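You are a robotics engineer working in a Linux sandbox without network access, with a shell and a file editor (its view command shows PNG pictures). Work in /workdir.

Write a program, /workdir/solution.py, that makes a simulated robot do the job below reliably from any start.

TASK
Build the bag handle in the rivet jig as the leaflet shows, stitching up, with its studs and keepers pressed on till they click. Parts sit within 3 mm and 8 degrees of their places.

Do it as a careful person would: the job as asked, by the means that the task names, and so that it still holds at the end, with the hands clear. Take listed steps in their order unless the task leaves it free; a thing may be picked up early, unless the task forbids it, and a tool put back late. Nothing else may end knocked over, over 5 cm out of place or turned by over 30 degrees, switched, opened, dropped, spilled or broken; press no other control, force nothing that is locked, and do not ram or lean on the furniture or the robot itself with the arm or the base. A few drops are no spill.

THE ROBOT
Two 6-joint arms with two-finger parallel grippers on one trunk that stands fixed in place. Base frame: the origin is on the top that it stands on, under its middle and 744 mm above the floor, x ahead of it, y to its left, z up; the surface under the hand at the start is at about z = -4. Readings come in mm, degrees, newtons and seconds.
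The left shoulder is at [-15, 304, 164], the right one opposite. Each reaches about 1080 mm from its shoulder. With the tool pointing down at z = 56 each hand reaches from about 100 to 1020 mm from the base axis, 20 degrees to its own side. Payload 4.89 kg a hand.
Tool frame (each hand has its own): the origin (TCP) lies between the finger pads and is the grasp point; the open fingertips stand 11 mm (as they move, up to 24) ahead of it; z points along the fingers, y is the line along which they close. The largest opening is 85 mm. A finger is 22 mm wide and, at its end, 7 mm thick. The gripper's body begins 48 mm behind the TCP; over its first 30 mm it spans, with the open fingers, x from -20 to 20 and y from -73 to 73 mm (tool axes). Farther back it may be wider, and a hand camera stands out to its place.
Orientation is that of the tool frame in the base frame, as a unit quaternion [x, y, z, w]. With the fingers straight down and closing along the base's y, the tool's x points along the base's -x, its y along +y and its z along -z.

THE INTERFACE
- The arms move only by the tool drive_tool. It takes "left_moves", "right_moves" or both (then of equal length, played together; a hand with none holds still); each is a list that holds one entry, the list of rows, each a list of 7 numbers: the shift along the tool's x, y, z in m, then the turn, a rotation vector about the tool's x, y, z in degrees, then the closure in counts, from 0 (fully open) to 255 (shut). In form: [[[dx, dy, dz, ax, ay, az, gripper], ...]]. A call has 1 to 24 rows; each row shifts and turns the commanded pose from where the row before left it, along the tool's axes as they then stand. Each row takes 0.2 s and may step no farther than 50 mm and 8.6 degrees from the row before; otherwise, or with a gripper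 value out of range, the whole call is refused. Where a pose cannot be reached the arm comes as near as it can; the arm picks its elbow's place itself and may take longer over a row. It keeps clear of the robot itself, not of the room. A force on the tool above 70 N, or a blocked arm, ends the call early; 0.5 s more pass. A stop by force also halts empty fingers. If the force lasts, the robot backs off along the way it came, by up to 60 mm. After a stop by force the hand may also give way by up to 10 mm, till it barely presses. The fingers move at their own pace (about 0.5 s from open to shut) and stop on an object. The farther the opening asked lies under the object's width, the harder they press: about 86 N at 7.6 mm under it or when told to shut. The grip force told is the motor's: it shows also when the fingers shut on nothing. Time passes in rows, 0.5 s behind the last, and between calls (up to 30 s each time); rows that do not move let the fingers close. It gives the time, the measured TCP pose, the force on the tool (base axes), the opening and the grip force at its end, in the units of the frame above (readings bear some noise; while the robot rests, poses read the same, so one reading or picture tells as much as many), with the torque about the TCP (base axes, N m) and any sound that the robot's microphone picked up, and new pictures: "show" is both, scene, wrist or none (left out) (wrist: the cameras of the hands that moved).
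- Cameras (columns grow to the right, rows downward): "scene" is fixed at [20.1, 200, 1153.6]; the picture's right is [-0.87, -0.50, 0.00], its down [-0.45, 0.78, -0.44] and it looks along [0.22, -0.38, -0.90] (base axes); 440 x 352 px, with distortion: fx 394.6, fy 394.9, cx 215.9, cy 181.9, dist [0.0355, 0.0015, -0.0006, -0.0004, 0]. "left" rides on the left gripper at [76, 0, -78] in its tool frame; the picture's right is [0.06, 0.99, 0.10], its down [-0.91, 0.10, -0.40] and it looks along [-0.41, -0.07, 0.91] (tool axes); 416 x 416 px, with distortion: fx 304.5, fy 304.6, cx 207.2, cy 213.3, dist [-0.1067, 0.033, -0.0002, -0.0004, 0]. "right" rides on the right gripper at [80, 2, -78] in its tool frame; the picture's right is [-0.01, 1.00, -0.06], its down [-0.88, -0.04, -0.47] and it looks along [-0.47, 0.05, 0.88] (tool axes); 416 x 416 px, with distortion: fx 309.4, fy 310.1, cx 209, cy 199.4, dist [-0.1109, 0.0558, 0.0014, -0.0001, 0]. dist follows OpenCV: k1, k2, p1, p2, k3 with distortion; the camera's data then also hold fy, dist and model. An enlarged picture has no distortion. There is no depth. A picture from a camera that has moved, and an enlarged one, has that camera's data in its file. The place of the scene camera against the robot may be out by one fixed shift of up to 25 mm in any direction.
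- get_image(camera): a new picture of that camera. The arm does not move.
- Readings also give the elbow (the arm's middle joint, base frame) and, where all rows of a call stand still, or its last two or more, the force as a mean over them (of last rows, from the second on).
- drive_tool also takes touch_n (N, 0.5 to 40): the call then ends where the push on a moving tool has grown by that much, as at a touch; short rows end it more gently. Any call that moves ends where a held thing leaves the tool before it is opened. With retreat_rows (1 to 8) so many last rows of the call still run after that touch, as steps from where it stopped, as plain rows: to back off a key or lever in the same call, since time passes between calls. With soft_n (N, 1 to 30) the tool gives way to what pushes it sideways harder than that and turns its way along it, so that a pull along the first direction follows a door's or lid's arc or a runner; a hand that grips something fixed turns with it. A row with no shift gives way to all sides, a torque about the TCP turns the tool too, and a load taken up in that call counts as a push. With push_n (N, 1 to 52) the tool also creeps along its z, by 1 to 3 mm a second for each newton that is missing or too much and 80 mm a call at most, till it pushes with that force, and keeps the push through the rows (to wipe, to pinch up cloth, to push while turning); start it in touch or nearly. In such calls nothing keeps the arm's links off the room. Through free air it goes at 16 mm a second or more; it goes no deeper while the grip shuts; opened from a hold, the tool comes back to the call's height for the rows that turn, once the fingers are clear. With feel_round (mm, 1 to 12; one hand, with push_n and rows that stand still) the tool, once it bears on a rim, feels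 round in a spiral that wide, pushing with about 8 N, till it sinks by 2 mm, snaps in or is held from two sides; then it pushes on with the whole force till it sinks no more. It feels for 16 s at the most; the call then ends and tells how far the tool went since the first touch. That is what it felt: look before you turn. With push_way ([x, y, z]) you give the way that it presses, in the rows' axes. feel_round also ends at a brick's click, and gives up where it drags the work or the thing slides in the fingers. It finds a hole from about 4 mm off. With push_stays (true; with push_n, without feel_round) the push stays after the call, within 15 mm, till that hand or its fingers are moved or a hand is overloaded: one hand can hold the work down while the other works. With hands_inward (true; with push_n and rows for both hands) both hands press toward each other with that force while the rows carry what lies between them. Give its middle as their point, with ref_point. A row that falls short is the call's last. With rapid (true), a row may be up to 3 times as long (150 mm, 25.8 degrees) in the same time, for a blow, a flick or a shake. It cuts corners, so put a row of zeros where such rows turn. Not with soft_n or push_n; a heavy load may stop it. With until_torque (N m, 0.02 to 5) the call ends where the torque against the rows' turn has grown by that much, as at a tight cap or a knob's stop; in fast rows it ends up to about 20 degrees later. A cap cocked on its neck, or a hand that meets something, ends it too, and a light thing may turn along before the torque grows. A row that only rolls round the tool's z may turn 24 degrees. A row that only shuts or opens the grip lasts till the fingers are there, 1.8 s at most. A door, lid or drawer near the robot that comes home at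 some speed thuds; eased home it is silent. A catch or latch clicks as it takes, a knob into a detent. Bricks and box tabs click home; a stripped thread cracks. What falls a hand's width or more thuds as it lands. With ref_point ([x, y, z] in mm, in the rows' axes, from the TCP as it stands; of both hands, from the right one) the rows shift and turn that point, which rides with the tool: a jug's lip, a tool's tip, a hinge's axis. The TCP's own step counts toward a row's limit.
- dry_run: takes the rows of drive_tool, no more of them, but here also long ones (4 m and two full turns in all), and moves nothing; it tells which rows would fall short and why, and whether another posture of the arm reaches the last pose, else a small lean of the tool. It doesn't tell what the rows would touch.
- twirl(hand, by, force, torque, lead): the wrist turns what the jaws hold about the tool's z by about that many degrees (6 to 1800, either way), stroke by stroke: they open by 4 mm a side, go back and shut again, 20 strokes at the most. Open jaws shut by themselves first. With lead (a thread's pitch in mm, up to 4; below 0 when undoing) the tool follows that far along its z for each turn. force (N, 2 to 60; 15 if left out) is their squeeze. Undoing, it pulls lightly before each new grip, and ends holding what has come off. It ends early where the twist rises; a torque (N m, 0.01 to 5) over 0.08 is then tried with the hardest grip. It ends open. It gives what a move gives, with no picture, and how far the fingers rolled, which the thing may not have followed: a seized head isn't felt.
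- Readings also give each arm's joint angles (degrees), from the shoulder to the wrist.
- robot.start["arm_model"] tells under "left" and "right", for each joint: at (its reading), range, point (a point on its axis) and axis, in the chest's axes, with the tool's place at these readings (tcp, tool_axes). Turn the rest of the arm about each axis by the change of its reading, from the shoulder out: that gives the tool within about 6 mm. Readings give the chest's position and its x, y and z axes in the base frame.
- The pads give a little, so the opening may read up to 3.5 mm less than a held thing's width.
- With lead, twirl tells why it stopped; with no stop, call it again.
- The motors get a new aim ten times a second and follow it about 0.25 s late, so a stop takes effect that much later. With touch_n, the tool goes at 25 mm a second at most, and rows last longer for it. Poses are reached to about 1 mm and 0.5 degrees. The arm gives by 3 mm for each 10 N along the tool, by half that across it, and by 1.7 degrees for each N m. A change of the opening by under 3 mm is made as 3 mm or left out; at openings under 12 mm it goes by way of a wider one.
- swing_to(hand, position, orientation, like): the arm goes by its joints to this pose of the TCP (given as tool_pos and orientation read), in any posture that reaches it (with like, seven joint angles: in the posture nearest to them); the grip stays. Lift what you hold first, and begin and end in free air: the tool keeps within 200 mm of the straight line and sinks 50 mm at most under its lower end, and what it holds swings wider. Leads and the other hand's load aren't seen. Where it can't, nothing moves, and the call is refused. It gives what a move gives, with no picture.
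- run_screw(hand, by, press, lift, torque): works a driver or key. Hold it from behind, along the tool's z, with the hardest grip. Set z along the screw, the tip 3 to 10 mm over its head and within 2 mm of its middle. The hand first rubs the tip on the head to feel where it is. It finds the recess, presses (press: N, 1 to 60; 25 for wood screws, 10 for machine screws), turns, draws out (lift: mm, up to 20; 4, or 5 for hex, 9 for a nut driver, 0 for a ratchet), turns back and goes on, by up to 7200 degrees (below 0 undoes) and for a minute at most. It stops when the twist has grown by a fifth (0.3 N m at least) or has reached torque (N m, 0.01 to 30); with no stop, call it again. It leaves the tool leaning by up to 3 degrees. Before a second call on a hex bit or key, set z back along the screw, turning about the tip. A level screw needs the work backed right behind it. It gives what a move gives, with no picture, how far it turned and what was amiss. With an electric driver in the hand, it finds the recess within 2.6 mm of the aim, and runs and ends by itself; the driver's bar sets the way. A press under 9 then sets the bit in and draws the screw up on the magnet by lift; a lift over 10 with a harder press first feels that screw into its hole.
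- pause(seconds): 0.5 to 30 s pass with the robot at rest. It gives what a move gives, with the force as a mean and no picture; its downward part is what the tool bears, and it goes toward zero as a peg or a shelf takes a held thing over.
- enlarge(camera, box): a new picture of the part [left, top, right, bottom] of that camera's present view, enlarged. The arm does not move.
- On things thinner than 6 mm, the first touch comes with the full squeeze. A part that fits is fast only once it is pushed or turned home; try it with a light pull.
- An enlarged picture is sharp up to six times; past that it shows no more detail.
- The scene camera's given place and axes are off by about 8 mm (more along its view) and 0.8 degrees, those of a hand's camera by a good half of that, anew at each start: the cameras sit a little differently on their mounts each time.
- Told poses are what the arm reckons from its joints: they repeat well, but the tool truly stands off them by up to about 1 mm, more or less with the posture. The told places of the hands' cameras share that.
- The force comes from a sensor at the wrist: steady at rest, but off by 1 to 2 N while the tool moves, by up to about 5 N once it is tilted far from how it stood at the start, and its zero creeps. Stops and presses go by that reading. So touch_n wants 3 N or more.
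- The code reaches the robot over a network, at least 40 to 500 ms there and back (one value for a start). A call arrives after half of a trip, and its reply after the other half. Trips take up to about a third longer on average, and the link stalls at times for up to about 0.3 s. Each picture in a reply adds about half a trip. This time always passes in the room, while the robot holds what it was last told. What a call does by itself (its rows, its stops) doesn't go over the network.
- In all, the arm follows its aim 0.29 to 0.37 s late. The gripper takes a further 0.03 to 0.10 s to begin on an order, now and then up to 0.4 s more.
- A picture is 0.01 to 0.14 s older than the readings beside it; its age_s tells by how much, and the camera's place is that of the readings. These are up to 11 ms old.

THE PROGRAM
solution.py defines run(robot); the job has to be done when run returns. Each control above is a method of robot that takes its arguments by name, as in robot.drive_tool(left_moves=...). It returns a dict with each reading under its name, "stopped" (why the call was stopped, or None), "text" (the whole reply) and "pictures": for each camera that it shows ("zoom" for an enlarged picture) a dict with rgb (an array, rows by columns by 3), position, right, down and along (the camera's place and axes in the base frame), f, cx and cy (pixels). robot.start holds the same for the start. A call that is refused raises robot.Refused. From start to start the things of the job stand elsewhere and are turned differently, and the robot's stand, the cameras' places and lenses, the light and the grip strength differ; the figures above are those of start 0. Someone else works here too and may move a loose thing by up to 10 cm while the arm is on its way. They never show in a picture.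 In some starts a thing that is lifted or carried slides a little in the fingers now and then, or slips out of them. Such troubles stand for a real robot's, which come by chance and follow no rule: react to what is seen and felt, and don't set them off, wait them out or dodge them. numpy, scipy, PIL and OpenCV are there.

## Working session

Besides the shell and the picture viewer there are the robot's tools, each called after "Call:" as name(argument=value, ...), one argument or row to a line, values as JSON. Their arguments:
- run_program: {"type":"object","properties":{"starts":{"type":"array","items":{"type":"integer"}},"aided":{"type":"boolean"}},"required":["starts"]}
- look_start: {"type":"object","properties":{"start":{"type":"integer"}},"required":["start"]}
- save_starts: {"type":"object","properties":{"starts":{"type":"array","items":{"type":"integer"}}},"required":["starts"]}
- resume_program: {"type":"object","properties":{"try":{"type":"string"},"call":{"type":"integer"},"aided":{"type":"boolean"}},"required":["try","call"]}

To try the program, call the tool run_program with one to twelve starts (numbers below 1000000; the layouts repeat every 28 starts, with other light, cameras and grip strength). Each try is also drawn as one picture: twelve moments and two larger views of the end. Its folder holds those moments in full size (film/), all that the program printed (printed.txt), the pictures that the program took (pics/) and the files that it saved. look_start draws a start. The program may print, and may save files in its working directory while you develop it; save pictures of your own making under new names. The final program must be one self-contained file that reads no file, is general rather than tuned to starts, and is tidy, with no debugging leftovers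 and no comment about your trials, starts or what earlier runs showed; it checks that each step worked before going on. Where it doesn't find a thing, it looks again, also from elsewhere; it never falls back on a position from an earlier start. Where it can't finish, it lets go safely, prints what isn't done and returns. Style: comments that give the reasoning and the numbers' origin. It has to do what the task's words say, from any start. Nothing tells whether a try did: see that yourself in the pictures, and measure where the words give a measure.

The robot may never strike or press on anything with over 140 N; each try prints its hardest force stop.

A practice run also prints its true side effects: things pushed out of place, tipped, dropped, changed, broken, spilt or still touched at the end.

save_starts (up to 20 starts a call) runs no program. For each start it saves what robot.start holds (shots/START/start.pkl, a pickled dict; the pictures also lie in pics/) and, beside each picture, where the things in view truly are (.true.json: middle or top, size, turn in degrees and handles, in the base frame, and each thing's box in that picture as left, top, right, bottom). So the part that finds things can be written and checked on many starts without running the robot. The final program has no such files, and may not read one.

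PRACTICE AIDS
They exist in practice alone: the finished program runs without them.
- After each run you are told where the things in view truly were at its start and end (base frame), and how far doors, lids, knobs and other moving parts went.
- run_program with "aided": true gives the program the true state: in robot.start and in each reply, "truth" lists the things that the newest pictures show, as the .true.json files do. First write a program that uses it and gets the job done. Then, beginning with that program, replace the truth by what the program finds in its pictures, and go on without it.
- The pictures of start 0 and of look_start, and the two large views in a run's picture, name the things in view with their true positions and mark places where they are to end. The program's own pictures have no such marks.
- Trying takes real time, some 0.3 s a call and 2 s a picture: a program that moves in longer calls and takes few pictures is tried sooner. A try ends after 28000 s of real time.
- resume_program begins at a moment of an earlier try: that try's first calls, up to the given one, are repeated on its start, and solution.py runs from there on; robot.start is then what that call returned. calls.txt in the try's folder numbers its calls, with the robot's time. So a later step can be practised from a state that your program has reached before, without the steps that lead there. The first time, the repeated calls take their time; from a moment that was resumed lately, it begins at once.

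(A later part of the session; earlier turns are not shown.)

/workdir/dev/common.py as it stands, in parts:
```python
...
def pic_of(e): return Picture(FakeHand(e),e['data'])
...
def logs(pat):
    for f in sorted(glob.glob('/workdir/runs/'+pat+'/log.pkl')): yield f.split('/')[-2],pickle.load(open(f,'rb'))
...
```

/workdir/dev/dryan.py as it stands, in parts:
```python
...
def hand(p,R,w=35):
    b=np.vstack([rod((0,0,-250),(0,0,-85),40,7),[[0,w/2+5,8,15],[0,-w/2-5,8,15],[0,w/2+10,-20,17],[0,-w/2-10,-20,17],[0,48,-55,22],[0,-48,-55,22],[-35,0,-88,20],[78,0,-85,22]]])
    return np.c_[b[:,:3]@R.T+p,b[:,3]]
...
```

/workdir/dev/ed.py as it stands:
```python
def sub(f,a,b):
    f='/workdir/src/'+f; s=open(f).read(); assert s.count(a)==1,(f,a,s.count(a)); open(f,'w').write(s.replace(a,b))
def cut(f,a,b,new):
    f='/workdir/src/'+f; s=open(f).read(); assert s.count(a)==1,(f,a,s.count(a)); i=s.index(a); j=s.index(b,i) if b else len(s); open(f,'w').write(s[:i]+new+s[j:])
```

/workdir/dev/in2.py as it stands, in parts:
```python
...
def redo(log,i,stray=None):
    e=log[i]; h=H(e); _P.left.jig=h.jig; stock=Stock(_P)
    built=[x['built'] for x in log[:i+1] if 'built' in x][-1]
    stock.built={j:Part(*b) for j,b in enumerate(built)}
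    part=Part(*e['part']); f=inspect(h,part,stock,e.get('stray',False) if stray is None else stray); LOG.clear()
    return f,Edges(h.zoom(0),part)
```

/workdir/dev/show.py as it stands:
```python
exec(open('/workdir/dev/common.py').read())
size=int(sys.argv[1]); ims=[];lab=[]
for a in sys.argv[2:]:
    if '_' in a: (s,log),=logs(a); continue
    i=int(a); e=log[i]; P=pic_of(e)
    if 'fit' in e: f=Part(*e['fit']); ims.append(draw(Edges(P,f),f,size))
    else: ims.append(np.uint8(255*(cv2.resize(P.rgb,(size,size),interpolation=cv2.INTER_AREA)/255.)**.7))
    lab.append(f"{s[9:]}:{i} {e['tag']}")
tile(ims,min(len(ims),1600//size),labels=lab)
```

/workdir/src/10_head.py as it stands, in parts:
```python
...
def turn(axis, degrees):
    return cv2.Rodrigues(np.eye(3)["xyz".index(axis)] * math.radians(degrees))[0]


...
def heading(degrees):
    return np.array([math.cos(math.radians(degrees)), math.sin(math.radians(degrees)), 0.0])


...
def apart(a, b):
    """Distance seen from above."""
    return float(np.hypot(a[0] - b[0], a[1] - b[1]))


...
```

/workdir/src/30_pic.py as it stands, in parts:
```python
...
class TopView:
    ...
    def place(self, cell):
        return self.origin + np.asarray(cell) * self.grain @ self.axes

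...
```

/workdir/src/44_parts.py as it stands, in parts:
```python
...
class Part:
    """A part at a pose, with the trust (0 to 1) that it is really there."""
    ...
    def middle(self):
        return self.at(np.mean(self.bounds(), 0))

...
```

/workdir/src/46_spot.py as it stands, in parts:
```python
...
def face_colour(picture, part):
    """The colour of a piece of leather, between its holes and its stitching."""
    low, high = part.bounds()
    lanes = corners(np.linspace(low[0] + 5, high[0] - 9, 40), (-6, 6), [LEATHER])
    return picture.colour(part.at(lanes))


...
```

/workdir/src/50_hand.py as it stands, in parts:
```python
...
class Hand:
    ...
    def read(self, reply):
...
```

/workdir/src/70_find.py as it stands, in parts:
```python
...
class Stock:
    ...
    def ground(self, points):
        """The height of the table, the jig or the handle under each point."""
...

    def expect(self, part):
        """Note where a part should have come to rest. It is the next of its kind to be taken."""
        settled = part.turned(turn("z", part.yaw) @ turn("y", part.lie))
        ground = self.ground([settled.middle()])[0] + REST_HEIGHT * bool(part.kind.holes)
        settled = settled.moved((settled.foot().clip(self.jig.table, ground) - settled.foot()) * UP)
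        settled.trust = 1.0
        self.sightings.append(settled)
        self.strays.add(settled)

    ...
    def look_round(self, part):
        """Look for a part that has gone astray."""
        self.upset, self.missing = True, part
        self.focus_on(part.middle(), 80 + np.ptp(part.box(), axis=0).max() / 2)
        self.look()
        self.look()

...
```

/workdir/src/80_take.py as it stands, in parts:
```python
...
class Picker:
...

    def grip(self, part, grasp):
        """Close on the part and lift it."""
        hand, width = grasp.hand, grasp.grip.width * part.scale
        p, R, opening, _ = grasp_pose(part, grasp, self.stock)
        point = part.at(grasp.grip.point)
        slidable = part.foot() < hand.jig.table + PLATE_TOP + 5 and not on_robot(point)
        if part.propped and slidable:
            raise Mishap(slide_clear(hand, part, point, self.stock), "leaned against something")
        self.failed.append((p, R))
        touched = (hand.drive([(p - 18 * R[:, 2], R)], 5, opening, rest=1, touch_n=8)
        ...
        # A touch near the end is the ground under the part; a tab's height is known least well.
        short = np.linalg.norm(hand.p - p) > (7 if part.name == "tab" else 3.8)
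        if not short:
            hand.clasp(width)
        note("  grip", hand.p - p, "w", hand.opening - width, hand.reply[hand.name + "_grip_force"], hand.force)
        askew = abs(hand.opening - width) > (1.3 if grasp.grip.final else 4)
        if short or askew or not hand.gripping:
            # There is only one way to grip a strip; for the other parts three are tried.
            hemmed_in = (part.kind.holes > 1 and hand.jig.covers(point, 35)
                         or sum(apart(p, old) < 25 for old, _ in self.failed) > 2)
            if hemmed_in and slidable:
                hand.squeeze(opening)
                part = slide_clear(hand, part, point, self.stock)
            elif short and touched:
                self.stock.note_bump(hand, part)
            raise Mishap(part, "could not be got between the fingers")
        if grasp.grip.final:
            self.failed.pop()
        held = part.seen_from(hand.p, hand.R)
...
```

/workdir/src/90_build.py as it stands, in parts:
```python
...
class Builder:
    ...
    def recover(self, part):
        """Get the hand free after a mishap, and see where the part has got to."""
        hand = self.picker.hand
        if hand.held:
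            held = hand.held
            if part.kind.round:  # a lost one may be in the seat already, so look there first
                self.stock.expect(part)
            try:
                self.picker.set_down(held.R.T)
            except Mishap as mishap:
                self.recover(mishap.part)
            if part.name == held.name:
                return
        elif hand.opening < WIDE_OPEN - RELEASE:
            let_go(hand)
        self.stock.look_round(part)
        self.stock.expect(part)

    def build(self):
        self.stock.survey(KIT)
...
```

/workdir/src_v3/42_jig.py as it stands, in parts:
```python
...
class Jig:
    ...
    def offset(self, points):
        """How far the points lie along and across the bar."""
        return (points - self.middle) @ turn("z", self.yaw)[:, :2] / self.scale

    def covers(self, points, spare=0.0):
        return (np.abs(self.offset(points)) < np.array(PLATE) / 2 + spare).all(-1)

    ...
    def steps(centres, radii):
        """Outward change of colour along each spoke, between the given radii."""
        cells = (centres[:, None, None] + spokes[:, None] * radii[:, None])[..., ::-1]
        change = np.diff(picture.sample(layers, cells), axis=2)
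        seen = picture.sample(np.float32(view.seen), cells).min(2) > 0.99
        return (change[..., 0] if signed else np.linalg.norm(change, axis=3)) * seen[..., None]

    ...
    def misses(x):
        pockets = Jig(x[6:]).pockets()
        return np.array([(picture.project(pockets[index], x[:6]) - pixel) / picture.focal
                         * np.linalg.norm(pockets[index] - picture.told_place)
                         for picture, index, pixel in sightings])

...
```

Call:
run_program(
  starts=[4,5,9,10,16,26],
)

```text
start 4: the program ran to its end; ended at 1307 s after 754 calls; force stops 0; side effects: none; picture: runs/057_start4/film.png
truly, at the start (base frame, mm): beige lining strip middle [370.0, 411.0, 19.0], turned -1.0 degrees; red core strip middle [370.0, 467.0, 19.0], turned -175.0 degrees; stitched black top strip middle [362.0, 345.0, 19.0], turned 173.0 degrees; brown ring tab middle [205.0, -223.0, 19.0], turned -108.0 degrees; brown ring tab middle [265.0, -243.0, 19.0], turned -108.0 degrees; brass rivet post middle [171.0, 9.0, 9.0], turned 17.0 degrees; brass keeper middle [441.0, -20.0, 5.0], turned -132.0 degrees; silver dome stud middle [164.0, -77.0, 6.0], turned -76.0 degrees; silver dome stud middle [442.0, 214.0, 6.0], turned 57.0 degrees; silver dome stud middle [421.0, -207.0, 6.0], turned -132.0 degrees; leaflet middle [622.0, -63.0, 143.0], turned -94.0 degrees; leather rest middle [366.0, 406.0, 9.0], turned -92.0 degrees
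truly, at the end (base frame, mm): beige lining strip middle [274.0, 54.0, 23.0], turned -98.0 degrees; red core strip middle [274.0, 55.0, 27.0], turned -98.0 degrees; stitched black top strip middle [275.0, 55.0, 30.0], turned 82.0 degrees; brown ring tab middle [294.0, 191.0, 27.0], turned 77.0 degrees; brown ring tab middle [255.0, -82.0, 27.0], turned -98.0 degrees; brass rivet post middle [258.0, -62.0, 28.0], turned -94.0 degrees; brass rivet post middle [290.0, 172.0, 28.0], turned -6.0 degrees; brass keeper middle [474.0, -107.0, 5.0], turned -131.0 degrees; silver dome stud middle [336.0, -237.0, 6.0], turned -71.0 degrees; silver dome stud middle [258.0, -62.0, 39.0], turned -150.0 degrees; silver dome stud middle [442.0, 214.0, 6.0], turned 57.0 degrees; silver dome stud middle [421.0, -207.0, 6.0], turned -132.0 degrees; leather rest middle [369.0, 407.0, 9.0], turned -93.0 degrees; tab rest middle [237.0, -229.0, 8.0], turned -108.0 degrees
Trying again: the rivet post slipped out of the fingers.
Trying again: the rivet post slipped out of the fingers.
Trying again: the beige strip slipped out of the fingers.
Trying again: the beige strip could not be got between the fingers.
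Trying again: the core strip slipped out of the fingers.
Trying again: the core strip slipped out of the fingers.
Trying again: the ring tab slipped out of the fingers.
Trying again: the ring tab slipped out of the fingers.
Trying again: the ring tab could not be got between the fingers.
Trying again: the stitched strip slipped out of the fingers.
built 1281

start 5: the program ran to its end; ended at 1772 s after 866 calls; force stops 0; side effects: none; picture: runs/057_start5/film.png
truly, at the start (base frame, mm): stitched black top strip middle [373.0, 496.0, 19.0], turned 31.0 degrees; red core strip middle [358.0, 553.0, 19.0], turned -161.0 degrees; beige lining strip middle [397.0, 437.0, 19.0], turned 26.0 degrees; brown ring tab middle [287.0, -228.0, 18.0], turned -99.0 degrees; brass rivet post middle [437.0, 8.0, 9.0], turned 117.0 degrees; brass rivet post middle [200.0, 114.0, 9.0], turned -115.0 degrees; brass rivet post middle [376.0, 42.0, 9.0], turned 160.0 degrees; brass rivet post middle [425.0, -153.0, 9.0], turned -34.0 degrees; brass keeper middle [447.0, -109.0, 5.0], turned -14.0 degrees; brass keeper middle [493.0, -224.0, 5.0], turned -131.0 degrees; silver dome stud middle [388.0, -108.0, 6.0], turned -90.0 degrees; silver dome stud middle [424.0, 79.0, 6.0], turned -63.0 degrees; silver dome stud middle [419.0, -304.0, 6.0], turned -129.0 degrees; silver dome stud middle [354.0, 111.0, 6.0], turned 97.0 degrees; leaflet middle [636.0, 183.0, 131.0], turned -80.0 degrees; tab rest middle [258.0, -197.0, 8.0], turned -111.0 degrees
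truly, at the end (base frame, mm): stitched black top strip middle [280.0, 114.0, 23.0], turned 94.0 degrees; beige lining strip middle [280.0, 114.0, 30.0], turned -86.0 degrees; brown ring tab middle [270.0, 253.0, 26.0], turned 91.0 degrees; brown ring tab middle [288.0, -27.0, 26.0], turned -86.0 degrees; brass rivet post middle [288.0, -7.0, 28.0], turned -97.0 degrees; brass keeper middle [447.0, -109.0, 5.0], turned -14.0 degrees; brass keeper middle [493.0, -224.0, 5.0], turned -131.0 degrees; silver dome stud middle [388.0, -108.0, 6.0], turned -90.0 degrees; silver dome stud middle [424.0, 79.0, 6.0], turned -63.0 degrees; silver dome stud middle [301.0, -376.0, 6.0], turned -149.0 degrees; silver dome stud middle [419.0, -304.0, 6.0], turned -129.0 degrees; silver dome stud middle [288.0, -7.0, 39.0], turned 35.0 degrees; leather rest middle [376.0, 497.0, 8.0], turned -68.0 degrees; tab rest middle [258.0, -198.0, 8.0], turned -112.0 degrees; leaflet middle [636.0, 183.0, 131.0], turned -80.0 degrees
Trying again: the rivet post slipped out of the fingers.
Trying again: the rivet post could not be got between the fingers.
Trying again: the rivet post slipped out of the fingers.
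Trying again: the rivet post slipped out of the fingers.
Trying again: the rivet post could not be got between the fingers.
Trying again: the stitched strip slipped out of the fingers.
Trying again: the rivet post is no longer in its seat.
Trying again: the core strip slipped out of the fingers.
Trying again: the core strip slipped out of the fingers.
Trying again: the ring tab slipped out of the fingers.
Trying again: the ring tab slipped out of the fingers.
Trying again: the ring tab could not be got between the fingers.
Trying again: the beige strip slipped out of the fingers.
built 1763

start 9: the program ran to its end; ended at 1806 s after 980 calls; force stops 0; side effects: none; picture: runs/057_start9/film.png
truly, at the start (base frame, mm): beige lining strip middle [488.0, 324.0, 11.0], turned -176.0 degrees; red core strip middle [484.0, 394.0, 11.0], turned 8.0 degrees; stitched black top strip middle [484.0, 268.0, 11.0], turned -180.0 degrees; brown ring tab middle [93.0, -138.0, 10.0], turned -135.0 degrees; brown ring tab middle [137.0, -181.0, 10.0], turned -135.0 degrees; brass rivet post middle [378.0, -208.0, 1.0], turned -129.0 degrees; brass keeper middle [291.0, -254.0, -3.0], turned 48.0 degrees; brass keeper middle [233.0, 85.0, -3.0], turned 11.0 degrees; silver dome stud middle [404.0, 123.0, -2.0], turned 9.0 degrees; silver dome stud middle [279.0, -194.0, -2.0], turned 52.0 degrees; silver dome stud middle [453.0, 47.0, -2.0], turned 176.0 degrees; silver dome stud middle [411.0, -279.0, -2.0], turned 8.0 degrees; leather rest middle [487.0, 328.0, 0.0], turned -90.0 degrees; leaflet middle [630.0, -35.0, 115.0], turned -93.0 degrees
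truly, at the end (base frame, mm): beige lining strip middle [282.0, 37.0, 16.0], turned 77.0 degrees; red core strip middle [282.0, 37.0, 20.0], turned 78.0 degrees; stitched black top strip middle [484.0, 267.0, 11.0], turned 178.0 degrees; brown ring tab middle [249.0, -109.0, 20.0], turned -102.0 degrees; brown ring tab middle [221.0, 50.0, -2.0], turned 153.0 degrees; brass rivet post middle [255.0, -89.0, 21.0], turned -49.0 degrees; brass rivet post middle [269.0, -21.0, 21.0], turned -92.0 degrees; brass rivet post middle [294.0, 94.0, 21.0], turned 20.0 degrees; brass rivet post middle [310.0, 161.0, 21.0], turned 66.0 degrees; brass rivet post middle [282.0, 36.0, 21.0], turned -35.0 degrees; brass keeper middle [291.0, -254.0, -3.0], turned 48.0 degrees; brass keeper middle [233.0, 85.0, -3.0], turned 11.0 degrees; silver dome stud middle [446.0, 104.0, -2.0], turned 22.0 degrees; silver dome stud middle [279.0, -194.0, -2.0], turned 52.0 degrees; silver dome stud middle [453.0, 47.0, -2.0], turned 176.0 degrees; silver dome stud middle [411.0, -279.0, -2.0], turned 8.0 degrees
Trying again: the rivet post slipped out of the fingers.
Trying again: the rivet post could not be got between the fingers.
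Trying again: the rivet post is not seen in its seat.
Trying again: the rivet post slipped out of the fingers.
Trying again: the beige strip slipped out of the fingers.
Trying again: the core strip slipped out of the fingers.
Trying again: the core strip slipped out of the fingers.
Trying again: the ring tab slipped out of the fingers.
Trying again: the ring tab slipped out of the fingers.
Trying again: the ring tab could not be got between the fingers.
Trying again: the ring tab slipped out of the fingers.
Trying again: the ring tab could not be got between the fingers.
Trying again: the ring tab could not be got between the fingers.
Trying again: the ring tab could not be got between the fingers.
Trying again: the ring tab could not be got between the fingers.
Trying again: the ring tab could not be got between the fingers.
Trying again: the ring tab could not be got between the fingers.
Trying again: the ring tab could not be got between the fingers.
Trying again: the ring tab could not be got between the fingers.
Trying again: the ring tab could not be got between the fingers.
Trying again: the ring tab could not be got between the fingers.
Trying again: the ring tab could not be got between the fingers.
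Trying again: the ring tab could not be got between the fingers.
Trying again: the ring tab could not be got between the fingers.
Trying again: the ring tab could not be got between the fingers.
FAILED the ring tab could not be got between the fingers ['tab', 'black', 'stud']

start 10: the program ran to its end; ended at 2239 s after 1048 calls; force stops 0; side effects: none; picture: runs/057_start10/film.png
truly, at the start (base frame, mm): beige lining strip middle [310.0, 463.0, 12.0], turned -172.0 degrees; red core strip middle [302.0, 521.0, 12.0], turned 0.0 degrees; stitched black top strip middle [307.0, 398.0, 12.0], turned 3.0 degrees; brown ring tab middle [106.0, -92.0, 13.0], turned -66.0 degrees; brass rivet post middle [353.0, 229.0, 2.0], turned -72.0 degrees; brass keeper middle [413.0, 142.0, -1.0], turned -77.0 degrees; silver dome stud middle [381.0, -67.0, 0.0], turned 93.0 degrees; silver dome stud middle [535.0, -240.0, 0.0], turned 63.0 degrees; silver dome stud middle [405.0, 74.0, 0.0], turned 103.0 degrees; leaflet middle [609.0, 124.0, 132.0], turned -81.0 degrees
truly, at the end (base frame, mm): beige lining strip middle [279.0, 112.0, 16.0], turned -87.0 degrees; red core strip middle [279.0, 112.0, 19.0], turned -87.0 degrees; stitched black top strip middle [280.0, 113.0, 22.0], turned 93.0 degrees; brown ring tab middle [287.0, -16.0, 19.0], turned -87.0 degrees; brown ring tab middle [272.0, 241.0, 19.0], turned 93.0 degrees; brass rivet post middle [277.0, 163.0, 20.0], turned -139.0 degrees; brass rivet post middle [283.0, 62.0, 20.0], turned 60.0 degrees; brass rivet post middle [279.0, 113.0, 20.0], turned -56.0 degrees; brass rivet post middle [273.0, 223.0, 20.0], turned -113.0 degrees; brass rivet post middle [285.0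, 2.0, 20.0], turned -166.0 degrees; brass keeper middle [413.0, 142.0, -1.0], turned -77.0 degrees; silver dome stud middle [355.0, -271.0, 0.0], turned 20.0 degrees; silver dome stud middle [285.0, 2.0, 30.0], turned 61.0 degrees; silver dome stud middle [535.0, -240.0, 0.0], turned 63.0 degrees; silver dome stud middle [405.0, 74.0, 0.0], turned 103.0 degrees; leather rest middle [306.0, 462.0, 2.0], turned -86.0 degrees
Trying again: the rivet post slipped out of the fingers.
Trying again: the rivet post slipped out of the fingers.
Trying again: the rivet post slipped out of the fingers.
Trying again: the rivet post could not be got between the fingers.
Trying again: the rivet post could not be got between the fingers.
Trying again: the rivet post is not seen in its seat.
Trying again: the beige strip slipped out of the fingers.
Trying again: the rivet post is no longer in its seat.
Trying again: the core strip slipped out of the fingers.
Trying again: the core strip could not be got between the fingers.
Trying again: the core strip slipped out of the fingers.
Trying again: the core strip could not be got between the fingers.
Trying again: the core strip could not be got between the fingers.
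Trying again: the ring tab slipped out of the fingers.
Trying again: the ring tab could not be got between the fingers.
Trying again: the ring tab slipped out of the fingers.
Trying again: the ring tab slipped out of the fingers.
built 2206

start 16: the program ran to its end; ended at 1651 s after 889 calls; force stops 0; side effects: none; picture: runs/057_start16/film.png
truly, at the start (base frame, mm): beige lining strip middle [266.0, 231.0, 19.0], turned -161.0 degrees; red core strip middle [240.0, 359.0, 19.0], turned 1.0 degrees; stitched black top strip middle [257.0, 290.0, 19.0], turned 11.0 degrees; brown ring tab middle [267.0, -406.0, 18.0], turned -93.0 degrees; brown ring tab middle [326.0, -423.0, 18.0], turned -93.0 degrees; brass rivet post middle [362.0, -321.0, 9.0], turned -165.0 degrees; brass rivet post middle [387.0, -510.0, 9.0], turned 120.0 degrees; brass rivet post middle [233.0, -498.0, 9.0], turned -114.0 degrees; brass rivet post middle [156.0, -349.0, 9.0], turned 113.0 degrees; brass rivet post middle [133.0, -248.0, 9.0], turned -148.0 degrees; brass keeper middle [372.0, -264.0, 5.0], turned 15.0 degrees; brass keeper middle [422.0, -15.0, 5.0], turned 28.0 degrees; silver dome stud middle [431.0, -130.0, 6.0], turned -167.0 degrees; silver dome stud middle [424.0, -299.0, 6.0], turned -152.0 degrees; silver dome stud middle [617.0, -414.0, 6.0], turned 15.0 degrees; silver dome stud middle [456.0, -175.0, 6.0], turned 34.0 degrees
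truly, at the end (base frame, mm): beige lining strip middle [291.0, -81.0, 24.0], turned -81.0 degrees; red core strip middle [291.0, -81.0, 28.0], turned 99.0 degrees; stitched black top strip middle [291.0, -81.0, 31.0], turned -81.0 degrees; brown ring tab middle [312.0, -225.0, 28.0], turned -84.0 degrees; brown ring tab middle [268.0, 62.0, 28.0], turned 99.0 degrees; brass rivet post middle [310.0, -204.0, 29.0], turned 108.0 degrees; brass keeper middle [372.0, -264.0, 5.0], turned 15.0 degrees; brass keeper middle [427.0, -13.0, 5.0], turned 50.0 degrees; silver dome stud middle [432.0, -129.0, 6.0], turned -167.0 degrees; silver dome stud middle [424.0, -299.0, 6.0], turned -152.0 degrees; silver dome stud middle [617.0, -414.0, 6.0], turned 15.0 degrees; silver dome stud middle [456.0, -175.0, 6.0], turned 34.0 degrees; silver dome stud middle [310.0, -204.0, 40.0], turned -36.0 degrees; tab rest middle [298.0, -405.0, 8.0], turned -93.0 degrees; leather rest middle [252.0, 293.0, 8.0], turned -79.0 degrees
Trying again: the rivet post slipped out of the fingers.
Trying again: the rivet post is not seen in its seat.
Trying again: the rivet post slipped out of the fingers.
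Trying again: the beige strip slipped out of the fingers.
Trying again: the core strip slipped out of the fingers.
Trying again: the core strip slipped out of the fingers.
Trying again: the ring tab slipped out of the fingers.
Trying again: the ring tab slipped out of the fingers.
Trying again: the ring tab slipped out of the fingers.
Trying again: the ring tab slipped out of the fingers.
Trying again: the stitched strip slipped out of the fingers.
Trying again: the stitched strip lay with its stitching down.
built 1573

start 26: the program ran to its end; ended at 1299 s after 791 calls; force stops 0; side effects: none; picture: runs/057_start26/film.png
truly, at the start (base frame, mm): beige lining strip middle [288.0, 278.0, 18.0], turned 160.0 degrees; red core strip middle [310.0, 332.0, 18.0], turned -33.0 degrees; stitched black top strip middle [262.0, 236.0, 18.0], turned 164.0 degrees; brown ring tab middle [208.0, -316.0, 18.0], turned -85.0 degrees; brown ring tab middle [267.0, -311.0, 18.0], turned -85.0 degrees; brass keeper middle [158.0, -358.0, 3.0], turned -73.0 degrees; brass keeper middle [49.0, -212.0, 3.0], turned -12.0 degrees; silver dome stud middle [265.0, 101.0, 4.0], turned 110.0 degrees; silver dome stud middle [82.0, -316.0, 4.0], turned 86.0 degrees; leaflet middle [543.0, -94.0, 135.0], turned -89.0 degrees
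truly, at the end (base frame, mm): beige lining strip middle [182.0, -19.0, 21.0], turned 87.0 degrees; red core strip middle [181.0, -18.0, 24.0], turned -93.0 degrees; stitched black top strip middle [182.0, -19.0, 28.0], turned 86.0 degrees; brown ring tab middle [174.0, -155.0, 24.0], turned -92.0 degrees; brown ring tab middle [190.0, 118.0, 24.0], turned 86.0 degrees; brass rivet post middle [179.0, -73.0, 26.0], turned -22.0 degrees; brass rivet post middle [185.0, 35.0, 26.0], turned 103.0 degrees; brass rivet post middle [182.0, -19.0, 26.0], turned -37.0 degrees; brass rivet post middle [189.0, 98.0, 26.0], turned -107.0 degrees; brass rivet post middle [175.0, -136.0, 26.0], turned 124.0 degrees; brass keeper middle [158.0, -358.0, 3.0], turned -73.0 degrees; silver dome stud middle [175.0, -136.0, 36.0], turned 131.0 degrees; silver dome stud middle [307.0, -93.0, 4.0], turned 15.0 degrees; silver dome stud middle [82.0, -316.0, 4.0], turned 86.0 degrees; silver dome stud middle [304.0, -412.0, 4.0], turned 22.0 degrees; silver dome stud middle [274.0, -78.0, 4.0], turned 41.0 degrees
Trying again: the rivet post slipped out of the fingers.
Trying again: the rivet post slipped out of the fingers.
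Trying again: the beige strip slipped out of the fingers.
Trying again: the core strip slipped out of the fingers.
Trying again: the core strip slipped out of the fingers.
Trying again: the ring tab slipped out of the fingers.
Trying again: the ring tab could not be got between the fingers.
Trying again: the ring tab slipped out of the fingers.
Trying again: the ring tab slipped out of the fingers.
Trying again: the ring tab slipped out of the fingers.
Trying again: the stitched strip slipped out of the fingers.
built 1294
```

```bash
cd /workdir; grep -v "^view\|touch$\|no way\|^  dry" runs/057_start9/notes.txt | sed -E 's/ +/ /g; s/([0-9]\.[0-9])[0-9]( |\])/\1\2/g; s/\[ /[/g; s/ \]/]/g; s/could not be got between the fingers/nogrip/' | tail -105 | cut -c1-140
```

```text
hover tab 0.9 [156.6 -71.2 9.1] right -8 25 0 (180, 0, 0) t 1007.9
inspect 124 tab [160.9 -73.2 -7.8] [4.2 -2.0 -17.] yaw 0.5 slant 3.5 trust 0.3 0.9 stray
hover tab 0.9 [160.9 -73.2 -7.8] right -8 25 0 (180, 0, 0) t 1015.9
inspect 125 tab [160.9 -72.9 -7.5] [-0. 0.2 0.3] yaw -0.0 slant 3.5 trust 0.9 0.9 stray
 grip [0.5 -0.5 0.8] w 0.0 23.4 [-0.1 -1.1 5.9]
held 126 [8.1 -0.0 23.5] [0.2 -0.0 0.5] [0.0 -0.3 0.0] trust 0.7 0.7 w 26.8
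DROP tab 4 5 [235.8 -75.8 73.1]
MISHAP the ring tab slipped out of the fingers [235.8 -75.7 74.] 1033.2
hover tab 1.0 [234.9 -84.2 18.4] right 7.7 59.5 0 (90, -24, 0) t 1045.3
inspect 129 tab [227.0 -83. 24.0] [-7.8 1.2 5.6] yaw -5.4 slant 0.0 trust 0.0 0.0 stray
hover tab 0.9 [106.9 -124.1 9.1] right -8 25 0 (180, 0, 0) t 1060.1
inspect 130 tab [107.7 -123.4 8.6] [0.7 0.7 -0.4] yaw -0.2 slant 0.0 trust 0.8 0.8 
 grip [-0.6 0.5 0.0] w 0.0 23.5 [0. 0.5 0.2]
held 131 [8.2 -0.5 21.5] [-0.1 -0.5 0.1] [-0.0 0.2 -0.4] trust 0.7 0.7 w 26.8
carry tab -120.0 yaw -0.3 cost 1.7 1.79
held 132 [8.3 -0.1 21.7] [0.0 0.3 0.1] [0.0 -0.1 -0.0] trust 0.7 0.7 w 26.8
PLACE tab [-0.0 0.7 0.8] [0.3 -0.3 0.6]
check 133 tab [-0.2 -0.1 -0.0] turn 0.7 0.6 trust 0.78
hover tab 0.6 [154.2 -101.8 9.1] right -8 25 0 (180, 0, 0) t 1083.3
inspect 134 tab [144.3 -102.9 -4.4] [-9.9 -1.1 -13.5] yaw 6.2 slant 2.7 trust 0.3 0.8 stray
hover tab 0.8 [144.3 -102.9 -4.4] right -8 25 0 (180, 0, 0) t 1093.2
inspect 135 tab [144.4 -102.7 -4.5] [0.1 0.2 -0.1] yaw 0.1 slant 2.7 trust 0.9 0.9 stray
 bumped [0.5 1.5 12.8] [0.7 0. 0.7]
 grip [0.5 1.5 12.8] w 11.2 0.1 [0.7 0. 0.7]
MISHAP the ring tab nogrip [138.8 -95. 29.5] 1104.8
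hover tab 1.0 [144.5 -102.6 -4.4] right 7.7 59.5 0 (90, 0, 0) t 1126.1
inspect 138 tab [144.3 -102.2 -6.1] [-0.1 0.4 -1.6] yaw -0.8 slant 0.0 trust 0.8 0.8 stray
 bumped [-0.1 0.6 2.3] [0.3 0. 0.6]
 grip [-0.4 0.0 3.4] w 0.6 22.7 [-1.9 -0.5 4.3]
set down tab [151.8 -166.3 7.5] 0.1 1150.9
hover tab 1.0 [151.8 -166.3 7.5] right -8 25 0 (180, 0, 0) t 1157.0
inspect 139 tab [151.6 -166.4 8.4] [-0.1 -0.1 0.8] yaw -0.1 slant 0.0 trust 0.9 0.9 stray
 grip [0.4 -0.3 0.6] w 0.4 23.7 [0.1 0.1 0.3]
held 140 [9.1 0.1 21.9] [0.5 0.1 -0.0] [0. 0.1 0.4] trust 0.7 0.7 w 27.2
DROP tab 14 23 [265. 20. 82.1]
MISHAP the ring tab slipped out of the fingers [265. 19.9 82.1] 1177.8
hover tab 1.0 [258.5 26.3 18.4] right 7.7 59.5 0 (270, 16, -8) t 1202.9
inspect 143 tab [281.9 35.4 17.6] [23.4 9.0 -0.7] yaw 111.5 slant 12.1 trust 0.1 0.5 stray
hover tab 0.5 [281.9 35.4 17.6] right -8 25 0 (180, 16, 0) t 1216.7
inspect 144 tab [281.9 35.8 19.8] [-0.0 0.3 2.1] yaw 10.8 slant 2.1 trust 0.5 0.6 stray
 grip [-0.0 -0.5 -0.3] w -2.7 0.0 [0.4 -0.7 -0.4]
MISHAP the ring tab nogrip [282.1 39.8 48.1] 1232.7
hover tab 1.0 [281.8 35.8 19.6] right -8 25 0 (180, 0, 0) t 1247.9
inspect 147 tab [282.3 35.7 19.6] [0.4 -0.1 0.0] yaw 0.0 slant 0.0 trust 0.6 0.6 stray
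 grip [0.7 -0.3 0.0] w -3.5 0.1 [0.7 0.3 -0.4]
MISHAP the ring tab nogrip [284.9 43.7 45.7] 1263.0
hover tab 1.0 [282.3 35.7 19.6] right -8 25 0 (0, 0, 0) t 1281.5
inspect 150 tab [281.4 33.2 19.0] [-0.8 -2.5 -0.6] yaw -0.2 slant 0.8 trust 0.0 0.5 stray
 grip [0.8 -0.3 0.2] w -3.1 0.0 [0.6 0.1 -0.5]
MISHAP the ring tab nogrip [284.5 41.3 46.2] 1297.1
hover tab 1.0 [281.5 33.2 19.1] right -8 25 0 (180, -16, 0) t 1316.9
inspect 153 tab [282.3 36.1 20.1] [0.8 2.9 1.0] yaw 0.0 slant 0.0 trust 0.7 0.7 stray
 grip [-0.2 -0.1 -0.2] w -3.5 0.2 [0.6 1.3 0.]
MISHAP the ring tab nogrip [284.8 47.9 47.5] 1332.5
hover tab 1.0 [282.3 36.1 20.1] right -8 25 0 (0, -16, 0) t 1353.5
inspect 156 tab [281.7 38.1 21.6] [-0.6 2.0 1.4] yaw 0.6 slant 4.7 trust 0.5 0.6 stray
 grip [0.2 0.5 -1.0] w -2.7 0.0 [0.4 -0.6 0.6]
MISHAP the ring tab nogrip [282.8 41.5 47.1] 1367.8
hover tab 1.0 [281.7 38.0 20.9] right 7.7 59.5 0 (90, -32, 0) t 1386.5
inspect 159 tab [282.2 36.4 20.5] [0.4 -1.5 -0.4] yaw -0.5 slant 0.0 trust 0.7 0.7 stray
 grip [0.0 0.3 0.0] w -2.8 0.0 [1.2 1. 0.5]
MISHAP the ring tab nogrip [283.4 28.1 43.2] 1402.3
hover tab 1.0 [282.2 36.4 20.5] right -8 25 0 (0, 16, 0) t 1428.3
inspect 162 tab [273.9 -1.5 36.0] [-8.2 -38.0 15.5] yaw -179.5 slant 36.8 trust 0.0 0.5 stray
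hover tab 0.5 [273.9 -1.5 36.0] right -8 25 0 (180, -24, 0) t 1441.9
inspect 163 tab [267.4 -19.7 21.0] [-6.4 -18.1 -15.0] yaw 0.2 slant 2.7 trust 0.4 0.6 stray
hover tab 0.6 [267.4 -19.7 21.0] right -8 25 0 (180, 8, 0) t 1456.6
inspect 164 tab [269.6 -19.3 19.5] [2.2 0.4 -1.4] yaw 179.5 slant 4.6 trust 0.6 0.7 stray
hover tab 0.7 [269.6 -19.3 19.5] right -8 25 0 (180, -24, 0) t 1476.6
inspect 165 tab [270.2 -18.4 20.9] [0.5 0.8 1.4] yaw 0.0 slant 4.6 trust 0.6 0.6 stray
 grip [-0.4 -0.7 0.0] w -3.1 0.1 [0.8 0.3 0.3]
MISHAP the ring tab nogrip [272. -8.7 48.] 1495.1
hover tab 1.0 [270.2 -18.6 20.3] right -8 25 0 (180, 16, 0) t 1512.8
inspect 168 tab [270.3 -17.5 19.3] [0.1 1.0 -1.] yaw 0.0 slant 0.0 trust 0.7 0.7 stray
 grip [0.0 0.0 -0.5] w -2.7 0.1 [0.8 -0.7 0.8]
MISHAP the ring tab nogrip [271.4 -12.7 47.2] 1530.8
hover tab 1.0 [270.3 -17.5 19.3] right -8 25 0 (0, -16, 0) t 1549.8
inspect 171 tab [269.7 -19.2 21.9] [-0.5 -1.6 2.6] yaw 0.7 slant 9.0 trust 0.5 0.7 stray
 grip [0.0 0.4 -0.1] w -2.7 0.1 [1.2 -1.2 0.1]
MISHAP the ring tab nogrip [270. -17.6 48.] 1567.6
hover tab 1.0 [269.7 -19.4 20.5] right -8 25 0 (180, 32, 0) t 1584.1
inspect 174 tab [269.9 -19.4 18.9] [0.2 -0.0 -1.6] yaw -0.4 slant 0.0 trust 0.6 0.6 stray
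 grip [0.2 0.1 0.0] w -3.1 0.0 [1.1 -0.9 -0.5]
MISHAP the ring tab nogrip [270.7 -16.8 47.9] 1600.5
hover tab 1.0 [269.9 -19.4 18.9] right 7.7 59.5 0 (270, 32, 0) t 1615.1
inspect 177 tab [270.9 -21.1 18.8] [0.9 -1.7 -0.1] yaw -0.3 slant 0.0 trust 0.6 0.6 stray
 grip [0.4 -0.1 0.4] w -2.4 0.1 [1.2 0.8 0.3]
MISHAP the ring tab nogrip [272.6 -30.1 43.6] 1629.7
hover tab 1.0 [270.9 -21.1 18.8] right -8 25 0 (180, 0, 0) t 1647.2
inspect 180 tab [270.1 -18.7 19.5] [-0.7 2.4 0.7] yaw 0.3 slant 0.0 trust 0.7 0.7 stray
 bumped [-0.0 -0.0 1.5] [1.3 0. 0.6]
 grip [-0.5 0.0 1.6] w 9.2 61.7 [-1.5 0.3 1.]
MISHAP the ring tab nogrip [271.4 -10.3 47.3] 1666.0
hover tab 1.0 [270.1 -18.7 19.5] right 7.7 59.5 0 (90, -32, 0) t 1685.0
inspect 183 tab [270.2 -18.0 20.4] [0.0 0.6 0.9] yaw -0.1 slant 0.0 trust 0.6 0.6 stray
 grip [0.1 -0.1 0.1] w -2.4 0.0 [1.5 1.2 0.3]
MISHAP the ring tab nogrip [271.6 -26.9 43.3] 1703.1
hover tab 1.0 [270.2 -18.0 20.4] right -8 25 0 (0, 24, 0) t 1726.4
inspect 186 tab [270.6 -17.2 21.6] [0.4 0.8 1.1] yaw 0.3 slant 20.6 trust 0.0 0.5 stray
hover tab 0.5 [270.6 -17.2 21.6] left 7.7 59.5 0 (90, -32, 0) t 1748.1
inspect 187 tab [271.7 -17.9 18.2] [1.0 -0.6 -3.3] yaw -0.3 slant 0.4 trust -0.3 0.6 stray
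hover tab 0.6 [271.7 -17.9 18.2] right -8 25 0 (180, -40, 0) t 1770.3
inspect 188 tab [270.2 -19.2 21.8] [-1.5 -1.3 3.6] yaw 0.1 slant 8.3 trust 0.5 0.7 stray
 grip [-0.6 -0.0 0.7] w -2.7 0.1 [1.1 1.3 -0.3]
MISHAP the ring tab nogrip [272.5 -6.2 48.8] 1789.0
```

```bash
cd /workdir && python3 dev/show.py 300 057_start9 141 142 143 144 153 159 163 168 && sed -n 1,30p src/46_spot.py && cat > /tmp/c1.py <<'EOF'
exec(open('/workdir/dev/common.py').read())
rows=[]
for run,log in logs('0[45]*'):
    C={}
    for e in log:
        if e['tag'] in('hover','check') and 'fit' in e and e['fit'][0] in('tab','core') and e['fit'][4]>0.76 and e.get('grey') is not None:
            P=pic_of(e); C.setdefault(e['fit'][0],[]).append(face_colour(P,Part(*e['fit']))-e['grey'])
    if len(C)==2: rows.append((run,np.array(C['tab']),np.array(C['core'])))
pickle.dump(rows,open('/tmp/c1.pkl','wb'))
T=np.vstack([r[1] for r in rows]); K=np.vstack([r[2] for r in rows])
for n,A in (('tab',T),('core',K)):
    print(n,len(A)); 
    for lab,v in (('red',A[:,2]),('warm',A[:,1]),('warm-red',A[:,1]-A[:,2]),('ratio',A[:,2]/A[:,1])): print('  ',lab,np.percentile(v,[0,1,5,50,95,99,100]))
log=pickle.load(open('/workdir/runs/057_start9/log.pkl','rb'))
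for i in (125,130,135,143,144,147,153,159,163,168,171): e=log[i]; c=face_colour(pic_of(e),Part(*e['fit']))-e['grey']; print(i,c,round(c[2]/c[1],2),round(e['fit'][4],2))
EOF
python3 /tmp/c1.py
```

```text
# ---------------------------------------------------------------------------------------------
# Spotting parts from afar
# ---------------------------------------------------------------------------------------------
def surroundings(view, window):
    """The median colour of the square of `window` mm round each cell."""
    size = int(window / view.grain) | 1
    offset = np.array([4.0, 0.0, 0.0])
    packed = np.uint8(((view.colours - offset) * 64 + 128.5).clip(0, 255))
    nearest = ndimage.distance_transform_edt(~view.seen, return_indices=True)[1]
    return (cv2.medianBlur(packed[tuple(nearest)], size) - 128.0) / 64 + offset


def wood_colour(view):
    """The table's colour: it is the warmest of the large surfaces."""
    cells = view.colours[view.seen]
    return np.median(cells[np.abs(cells[:, 1] - np.percentile(cells[:, 1], 70)) < 0.08], 0)


def face_colour(picture, part):
    """The colour of a piece of leather, between its holes and its stitching."""
    low, high = part.bounds()
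    lanes = corners(np.linspace(low[0] + 5, high[0] - 9, 40), (-6, 6), [LEATHER])
    return picture.colour(part.at(lanes))


def dyed(picture, part, dye):
    """Whether a close-up shows the leather to have one of the DYES."""
    colour, (least, most) = face_colour(picture, part) - picture.hand.grey, DYES[dye]
    return (colour > least).all() and (colour < most).all()

tab 400
   red [0.29 0.32 0.36 0.46 0.56 0.59 0.77]
   warm [0.44 0.53 0.57 0.83 1.09 1.22 1.31]
   warm-red [-0.04  0.15  0.17  0.38  0.57  0.72  0.83]
   ratio [0.37 0.39 0.43 0.54 0.75 0.79 1.06]
core 217
   red [0.57 0.6  0.64 0.84 1.05 1.1  1.11]
   warm [0.54 0.57 0.66 0.97 1.33 1.44 1.51]
   warm-red [-0.29 -0.27 -0.17  0.13  0.43  0.55  0.64]
   ratio [0.57 0.61 0.65 0.86 1.23 1.36 1.4 ]
125 [-1.09  0.7   0.37] 0.53 0.91
130 [-1.    0.86  0.42] 0.48 0.82
135 [-1.05  0.71  0.38] 0.53 0.9
143 [-1.24  0.76  0.76] 0.99 0.57
144 [-1.03  0.72  0.77] 1.06 0.64
147 [-0.94  0.65  0.71] 1.08 0.61
153 [-0.7   0.58  0.62] 1.07 0.73
159 [-0.55  0.52  0.55] 1.07 0.7
163 [-0.89  0.73  0.76] 1.03 0.61
168 [-1.14  0.66  0.69] 1.05 0.7
171 [-1.26  0.73  0.76] 1.03 0.72
```

View /workdir/out/a.png

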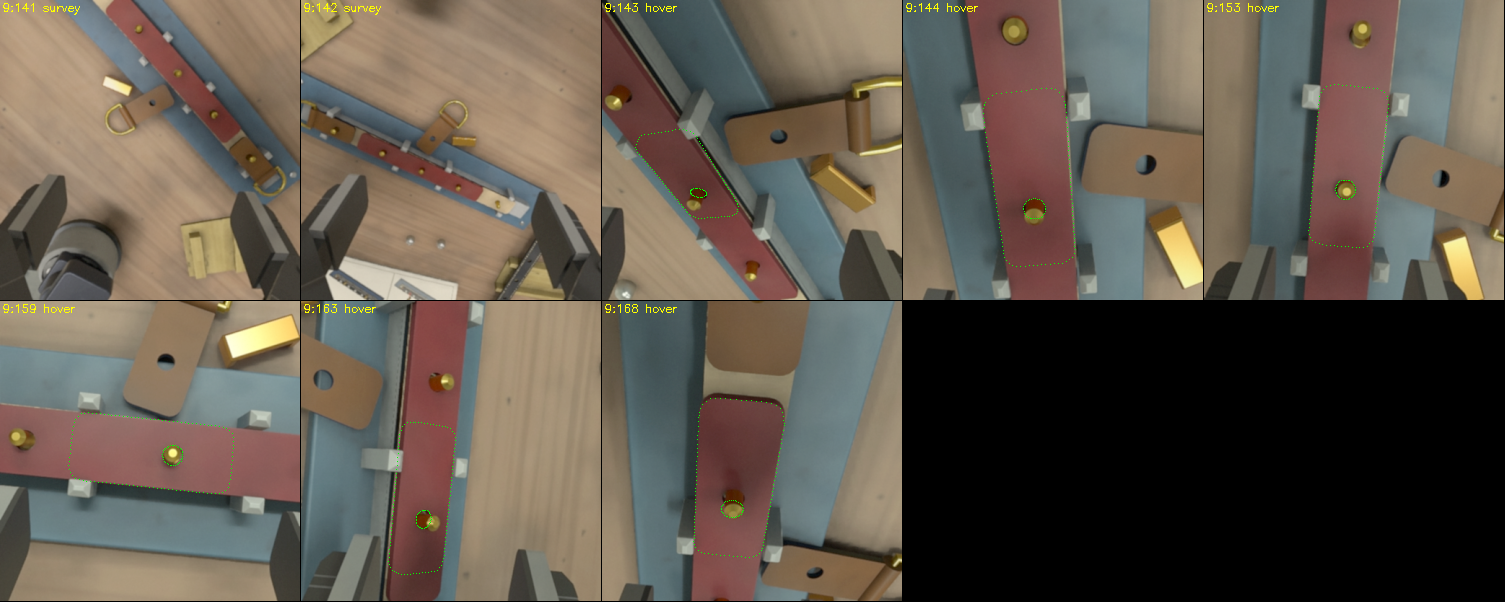

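```bash
cd /workdir && grep -n "def offset" -A4 src/42_jig.py && python3 - <<'EOF'
exec(open('/workdir/dev/ed.py').read())
sub('70_find.py','''        if raised > 9 or part.middle()[2] + 4 < ground[0] \\
''','''        # A stretch of the built core, with one of its holes, has much the same outline as a tab.
        core = (part.name == "tab" and (np.abs(self.jig.offset(part.middle())) < (75, 6)).all()
                and abs(part.R[:, 1] @ heading(self.jig.yaw)) < 0.25)
        if raised > 9 or core or part.middle()[2] + 4 < ground[0] \\
''')
sub('70_find.py','''    def expect(self, part):
        """Note where a part should have come to rest. It is the next of its kind to be taken."""''','''    def expect(self, part, trust=1.0):
        """Note where a part should have come to rest. With full trust, it is taken next."""''')
sub('70_find.py','settled.trust = 1.0','settled.trust = trust')
sub('80_take.py','''    def grip(self, part, grasp):
''','''    def misses(self, point):
        """How many grasps have come to nothing at about this place."""
        return sum(apart(point, old) < 25 for old, _ in self.failed)

    def grip(self, part, grasp):
''')
cut('80_take.py','            hemmed_in = (part.kind','            if hemmed_in and','''            hemmed_in = part.kind.holes > 1 and hand.jig.covers(point, 35) or self.misses(p) > 2
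''')
sub('90_build.py','''        self.stock.look_round(part)
        self.stock.expect(part)
''','''        self.stock.look_round(part)
        # What has been missed time and again may merely look like the part: others then go first.
        self.stock.expect(part, 0.3 if self.picker.misses(part.middle()) > 3 else 1.0)
''')
EOF
cat > /tmp/c2.py <<'EOF'
exec(open('/workdir/dev/in2.py').read())
log=pickle.load(open('/workdir/runs/057_start9/log.pkl','rb'))
for i in (143,144,147,153,159,162,163,168,186):
    f,E=redo(log,i); print(i,f.p,round(f.yaw),round(f.slant),round(f.trust,2),flush=True)
EOF
python3 /tmp/c2.py; cat > dev/x_9.py <<'EOF'
def go(builder):
    s = builder.stock
    builder.picker.vacated = [Part("tab", np.array([151.6, -166.4, 8.4]), turn("z", -135), s.jig.scale), Part("tab", np.array([107.7, -123.4, 8.6]), turn("z", -135), s.jig.scale)]
    builder.picker.hand = builder.picker.place.hands[1]
    builder.recover(Part("tab", np.array([258.5, 26.3, 58]), turn("z", 135), s.jig.scale))
    builder.steps = builder.steps[:11]
    builder.build()
EOF
python3 dev/mkres.py 057_start9 1177.8 dev/x_9.py && dev/mk.sh dev/main_r.py
```

```text
30:    def offset(self, points):
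31-        """How far the points lie along and across the bar."""
32-        return (points - self.middle) @ turn("z", self.yaw)[:, :2] / self.scale
33-
34-    def covers(self, points, spare=0.0):
143 [273.5   33.44  27.21] -261 21 0.52
144 [281.94  35.84  19.82] -102 2 -0.36
147 [282.34  35.72  19.69] -102 0 -0.39
153 [282.36  36.12  20.19] -103 0 -0.27
159 [282.2   36.48  20.52] -103 0 -0.3
162 [282.3   38.04  19.89] -102 0 0.0
163 [262.55 -19.27  27.61] 61 19 0.51
168 [270.34 -17.57  19.3 ] -102 0 -0.3
186 [269.81 -19.69  19.01] -102 0 0.0
call 725 built 8
```

Call:
resume_program(
  try="057_start9",
  call=725,
)

```text
start 9: the program ran to its end; ended at 1450 s after 144 calls; force stops 0; side effects: none; picture: runs/058_start9/film.png
truly, at the start (base frame, mm): beige lining strip middle [488.0, 324.0, 11.0], turned -176.0 degrees; red core strip middle [484.0, 394.0, 11.0], turned 8.0 degrees; stitched black top strip middle [484.0, 268.0, 11.0], turned -180.0 degrees; brown ring tab middle [93.0, -138.0, 10.0], turned -135.0 degrees; brown ring tab middle [137.0, -181.0, 10.0], turned -135.0 degrees; brass rivet post middle [378.0, -208.0, 1.0], turned -129.0 degrees; brass keeper middle [291.0, -254.0, -3.0], turned 48.0 degrees; brass keeper middle [233.0, 85.0, -3.0], turned 11.0 degrees; silver dome stud middle [404.0, 123.0, -2.0], turned 9.0 degrees; silver dome stud middle [279.0, -194.0, -2.0], turned 52.0 degrees; silver dome stud middle [453.0, 47.0, -2.0], turned 176.0 degrees; silver dome stud middle [411.0, -279.0, -2.0], turned 8.0 degrees; leather rest middle [487.0, 328.0, 0.0], turned -90.0 degrees; leaflet middle [630.0, -35.0, 115.0], turned -93.0 degrees
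truly, at the end (base frame, mm): beige lining strip middle [282.0, 36.0, 16.0], turned 78.0 degrees; stitched black top strip middle [282.0, 36.0, 24.0], turned -102.0 degrees; brown ring tab middle [250.0, -111.0, 20.0], turned -102.0 degrees; brass rivet post middle [254.0, -89.0, 21.0], turned -43.0 degrees; brass rivet post middle [310.0, 161.0, 21.0], turned 66.0 degrees; brass keeper middle [291.0, -254.0, -3.0], turned 48.0 degrees; brass keeper middle [233.0, 85.0, -3.0], turned 11.0 degrees; silver dome stud middle [255.0, -89.0, 33.0], turned 17.0 degrees; silver dome stud middle [453.0, 47.0, -2.0], turned 176.0 degrees; silver dome stud middle [411.0, -279.0, -2.0], turned 8.0 degrees; tab rest middle [118.0, -159.0, -1.0], turned -135.0 degrees; leaflet middle [630.0, -35.0, 115.0], turned -93.0 degrees
done 1450
```

```bash
cd /workdir && grep -v "touch$\|no way\|^  dry" runs/058_start9/notes.txt | sed -E 's/ +/ /g; s/([0-9]\.[0-9])[0-9]( |\])/\1\2/g; s/\[ /[/g; s/ \]/]/g; s/could not be got between the fingers/nogrip/' | head -40 | cut -c1-140
```

```text
rests [25, 0, 60, -60, 100, -100, 140, -140]
rests [25, 0, 60, -60, -100, -140]
view 0 right [270.0 42.7 183.6] 1127 t 1182.8
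view 1 right [272.7 107.7 229.7] 1087 t 1192.3
view 2 right [335.0 -163.4 284.6] 976 t 1203.2
view 3 left [407.4 201.3 326.7] 818 t 1210.8
view 4 left [209.6 -273.2 313.3] 718 t 1220.3
view 5 left [299.6 598.1 294.2] 598 t 1230.0
view 6 right [308.6 -622.0 309.1] 530 t 1235.8
view 7 left [112.7 -26.4 317.2] 412 t 1246.9
view 8 left [496.6 387.8 293.4] 310 t 1254.8
view 9 right [509.2 -377.9 287.6] 116 t 1269.7
view 10 right [124.7 -535.2 313.9] 29 t 1275.0
hover tab 1.0 [258.5 26.3 18.4] right 7.7 59.5 0 (270, 16, -8) t 1283.2
inspect 11 tab [237.4 37.5 3.3] [-21.0 11.2 -15.0] yaw 33.3 slant 11.4 trust 0.1 0.5 stray
hover tab 0.8 [239.9 41.8 9.1] right -8 25 0 (180, 0, 0) t 1300.7
inspect 12 tab [239.2 40.3 1.1] [-0.6 -1.5 -7.9] yaw 3.3 slant 8.5 trust 0.5 0.9 stray
 grip [0.2 0.6 0.7] w 0.0 23.8 [0.8 0. 0.6]
held 13 [9.1 -0.1 23.0] [0.6 -0.1 0.8] [-0.0 1.9 -0.2] trust 0.7 0.7 w 26.8
carry tab 120.0 yaw 179.8 cost 11.5 11.51
held 14 [8.7 -0.3 23.2] [-0.4 -0.2 0.2] [-0.1 -0.3 -0.1] trust 0.7 0.7 w 26.8
PLACE tab [0.1 1.3 0.8] [0.2 -0.8 3.6]
check 15 tab [1.0 -0.2 0.3] turn 0.2 0.1 trust 0.83
hover black 0.7 [464.3 266.3 9.1] right 0 25 0 (180, 0, 0) t 1335.2
inspect 16 black [483. 266.8 9.1] [18.6 0.5 0.] yaw -1.4 slant 0.0 trust 0.9 0.9 stray
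hover black 0.9 [483. 266.8 9.1] right 0 25 0 (180, 0, 0) t 1338.9
inspect 17 black [483.1 267.0 9.0] [0.1 0.1 -0.0] yaw 0.0 slant 0.0 trust 0.9 0.9 stray
 grip [-0.3 -0.6 -0.0] w 0.0 24.2 [0.2 -0.1 0.2]
held 18 [-0.1 -0.4 22.0] [0.2 -0.4 0.7] [0.0 0.9 -0.0] trust 0.7 0.7 w 26.8
check 19 core [1.0 -0.7 -0.5] turn 0.0 0.0 trust 0.78
check 20 tab [-0.2 -1.1 -0.1] turn 0.3 0.1 trust 0.63
check 21 tab [0.0 -0.1 -0.0] turn 0.1 0.1 trust 0.57
carry black 0 yaw -0.0 cost 6.2 6.2
held 22 [-0.2 -0.3 21.4] [-0.1 0.0 -0.6] [-0. -0.9 0.1] trust 0.9 0.9 w 26.8
PLACE black [0.3 0.7 1.2] [-0.2 -0.8 3.9]
check 23 black [0.8 0.1 0.0] turn 0.0 0.0 trust 0.78
hover stud 0.9 [446.6 104.8 -8.1] left 0 15 0 (160, 0, 0) t 1392.9
inspect 24 stud [446.2 104.4 -8.1] [-0.4 -0.3 -0.0] yaw -0.0 slant 0.0 trust 0.8 0.9 stray
 grip [-0.3 0.1 0.1] w -0.1 17.2 [0.2 0.7 0.]
held 25 [0.2 -0.3 24.6] [0.6 -0.3 -0.2] [-0.0 0. -0.] trust 0.7 0.7 w 15.9
```

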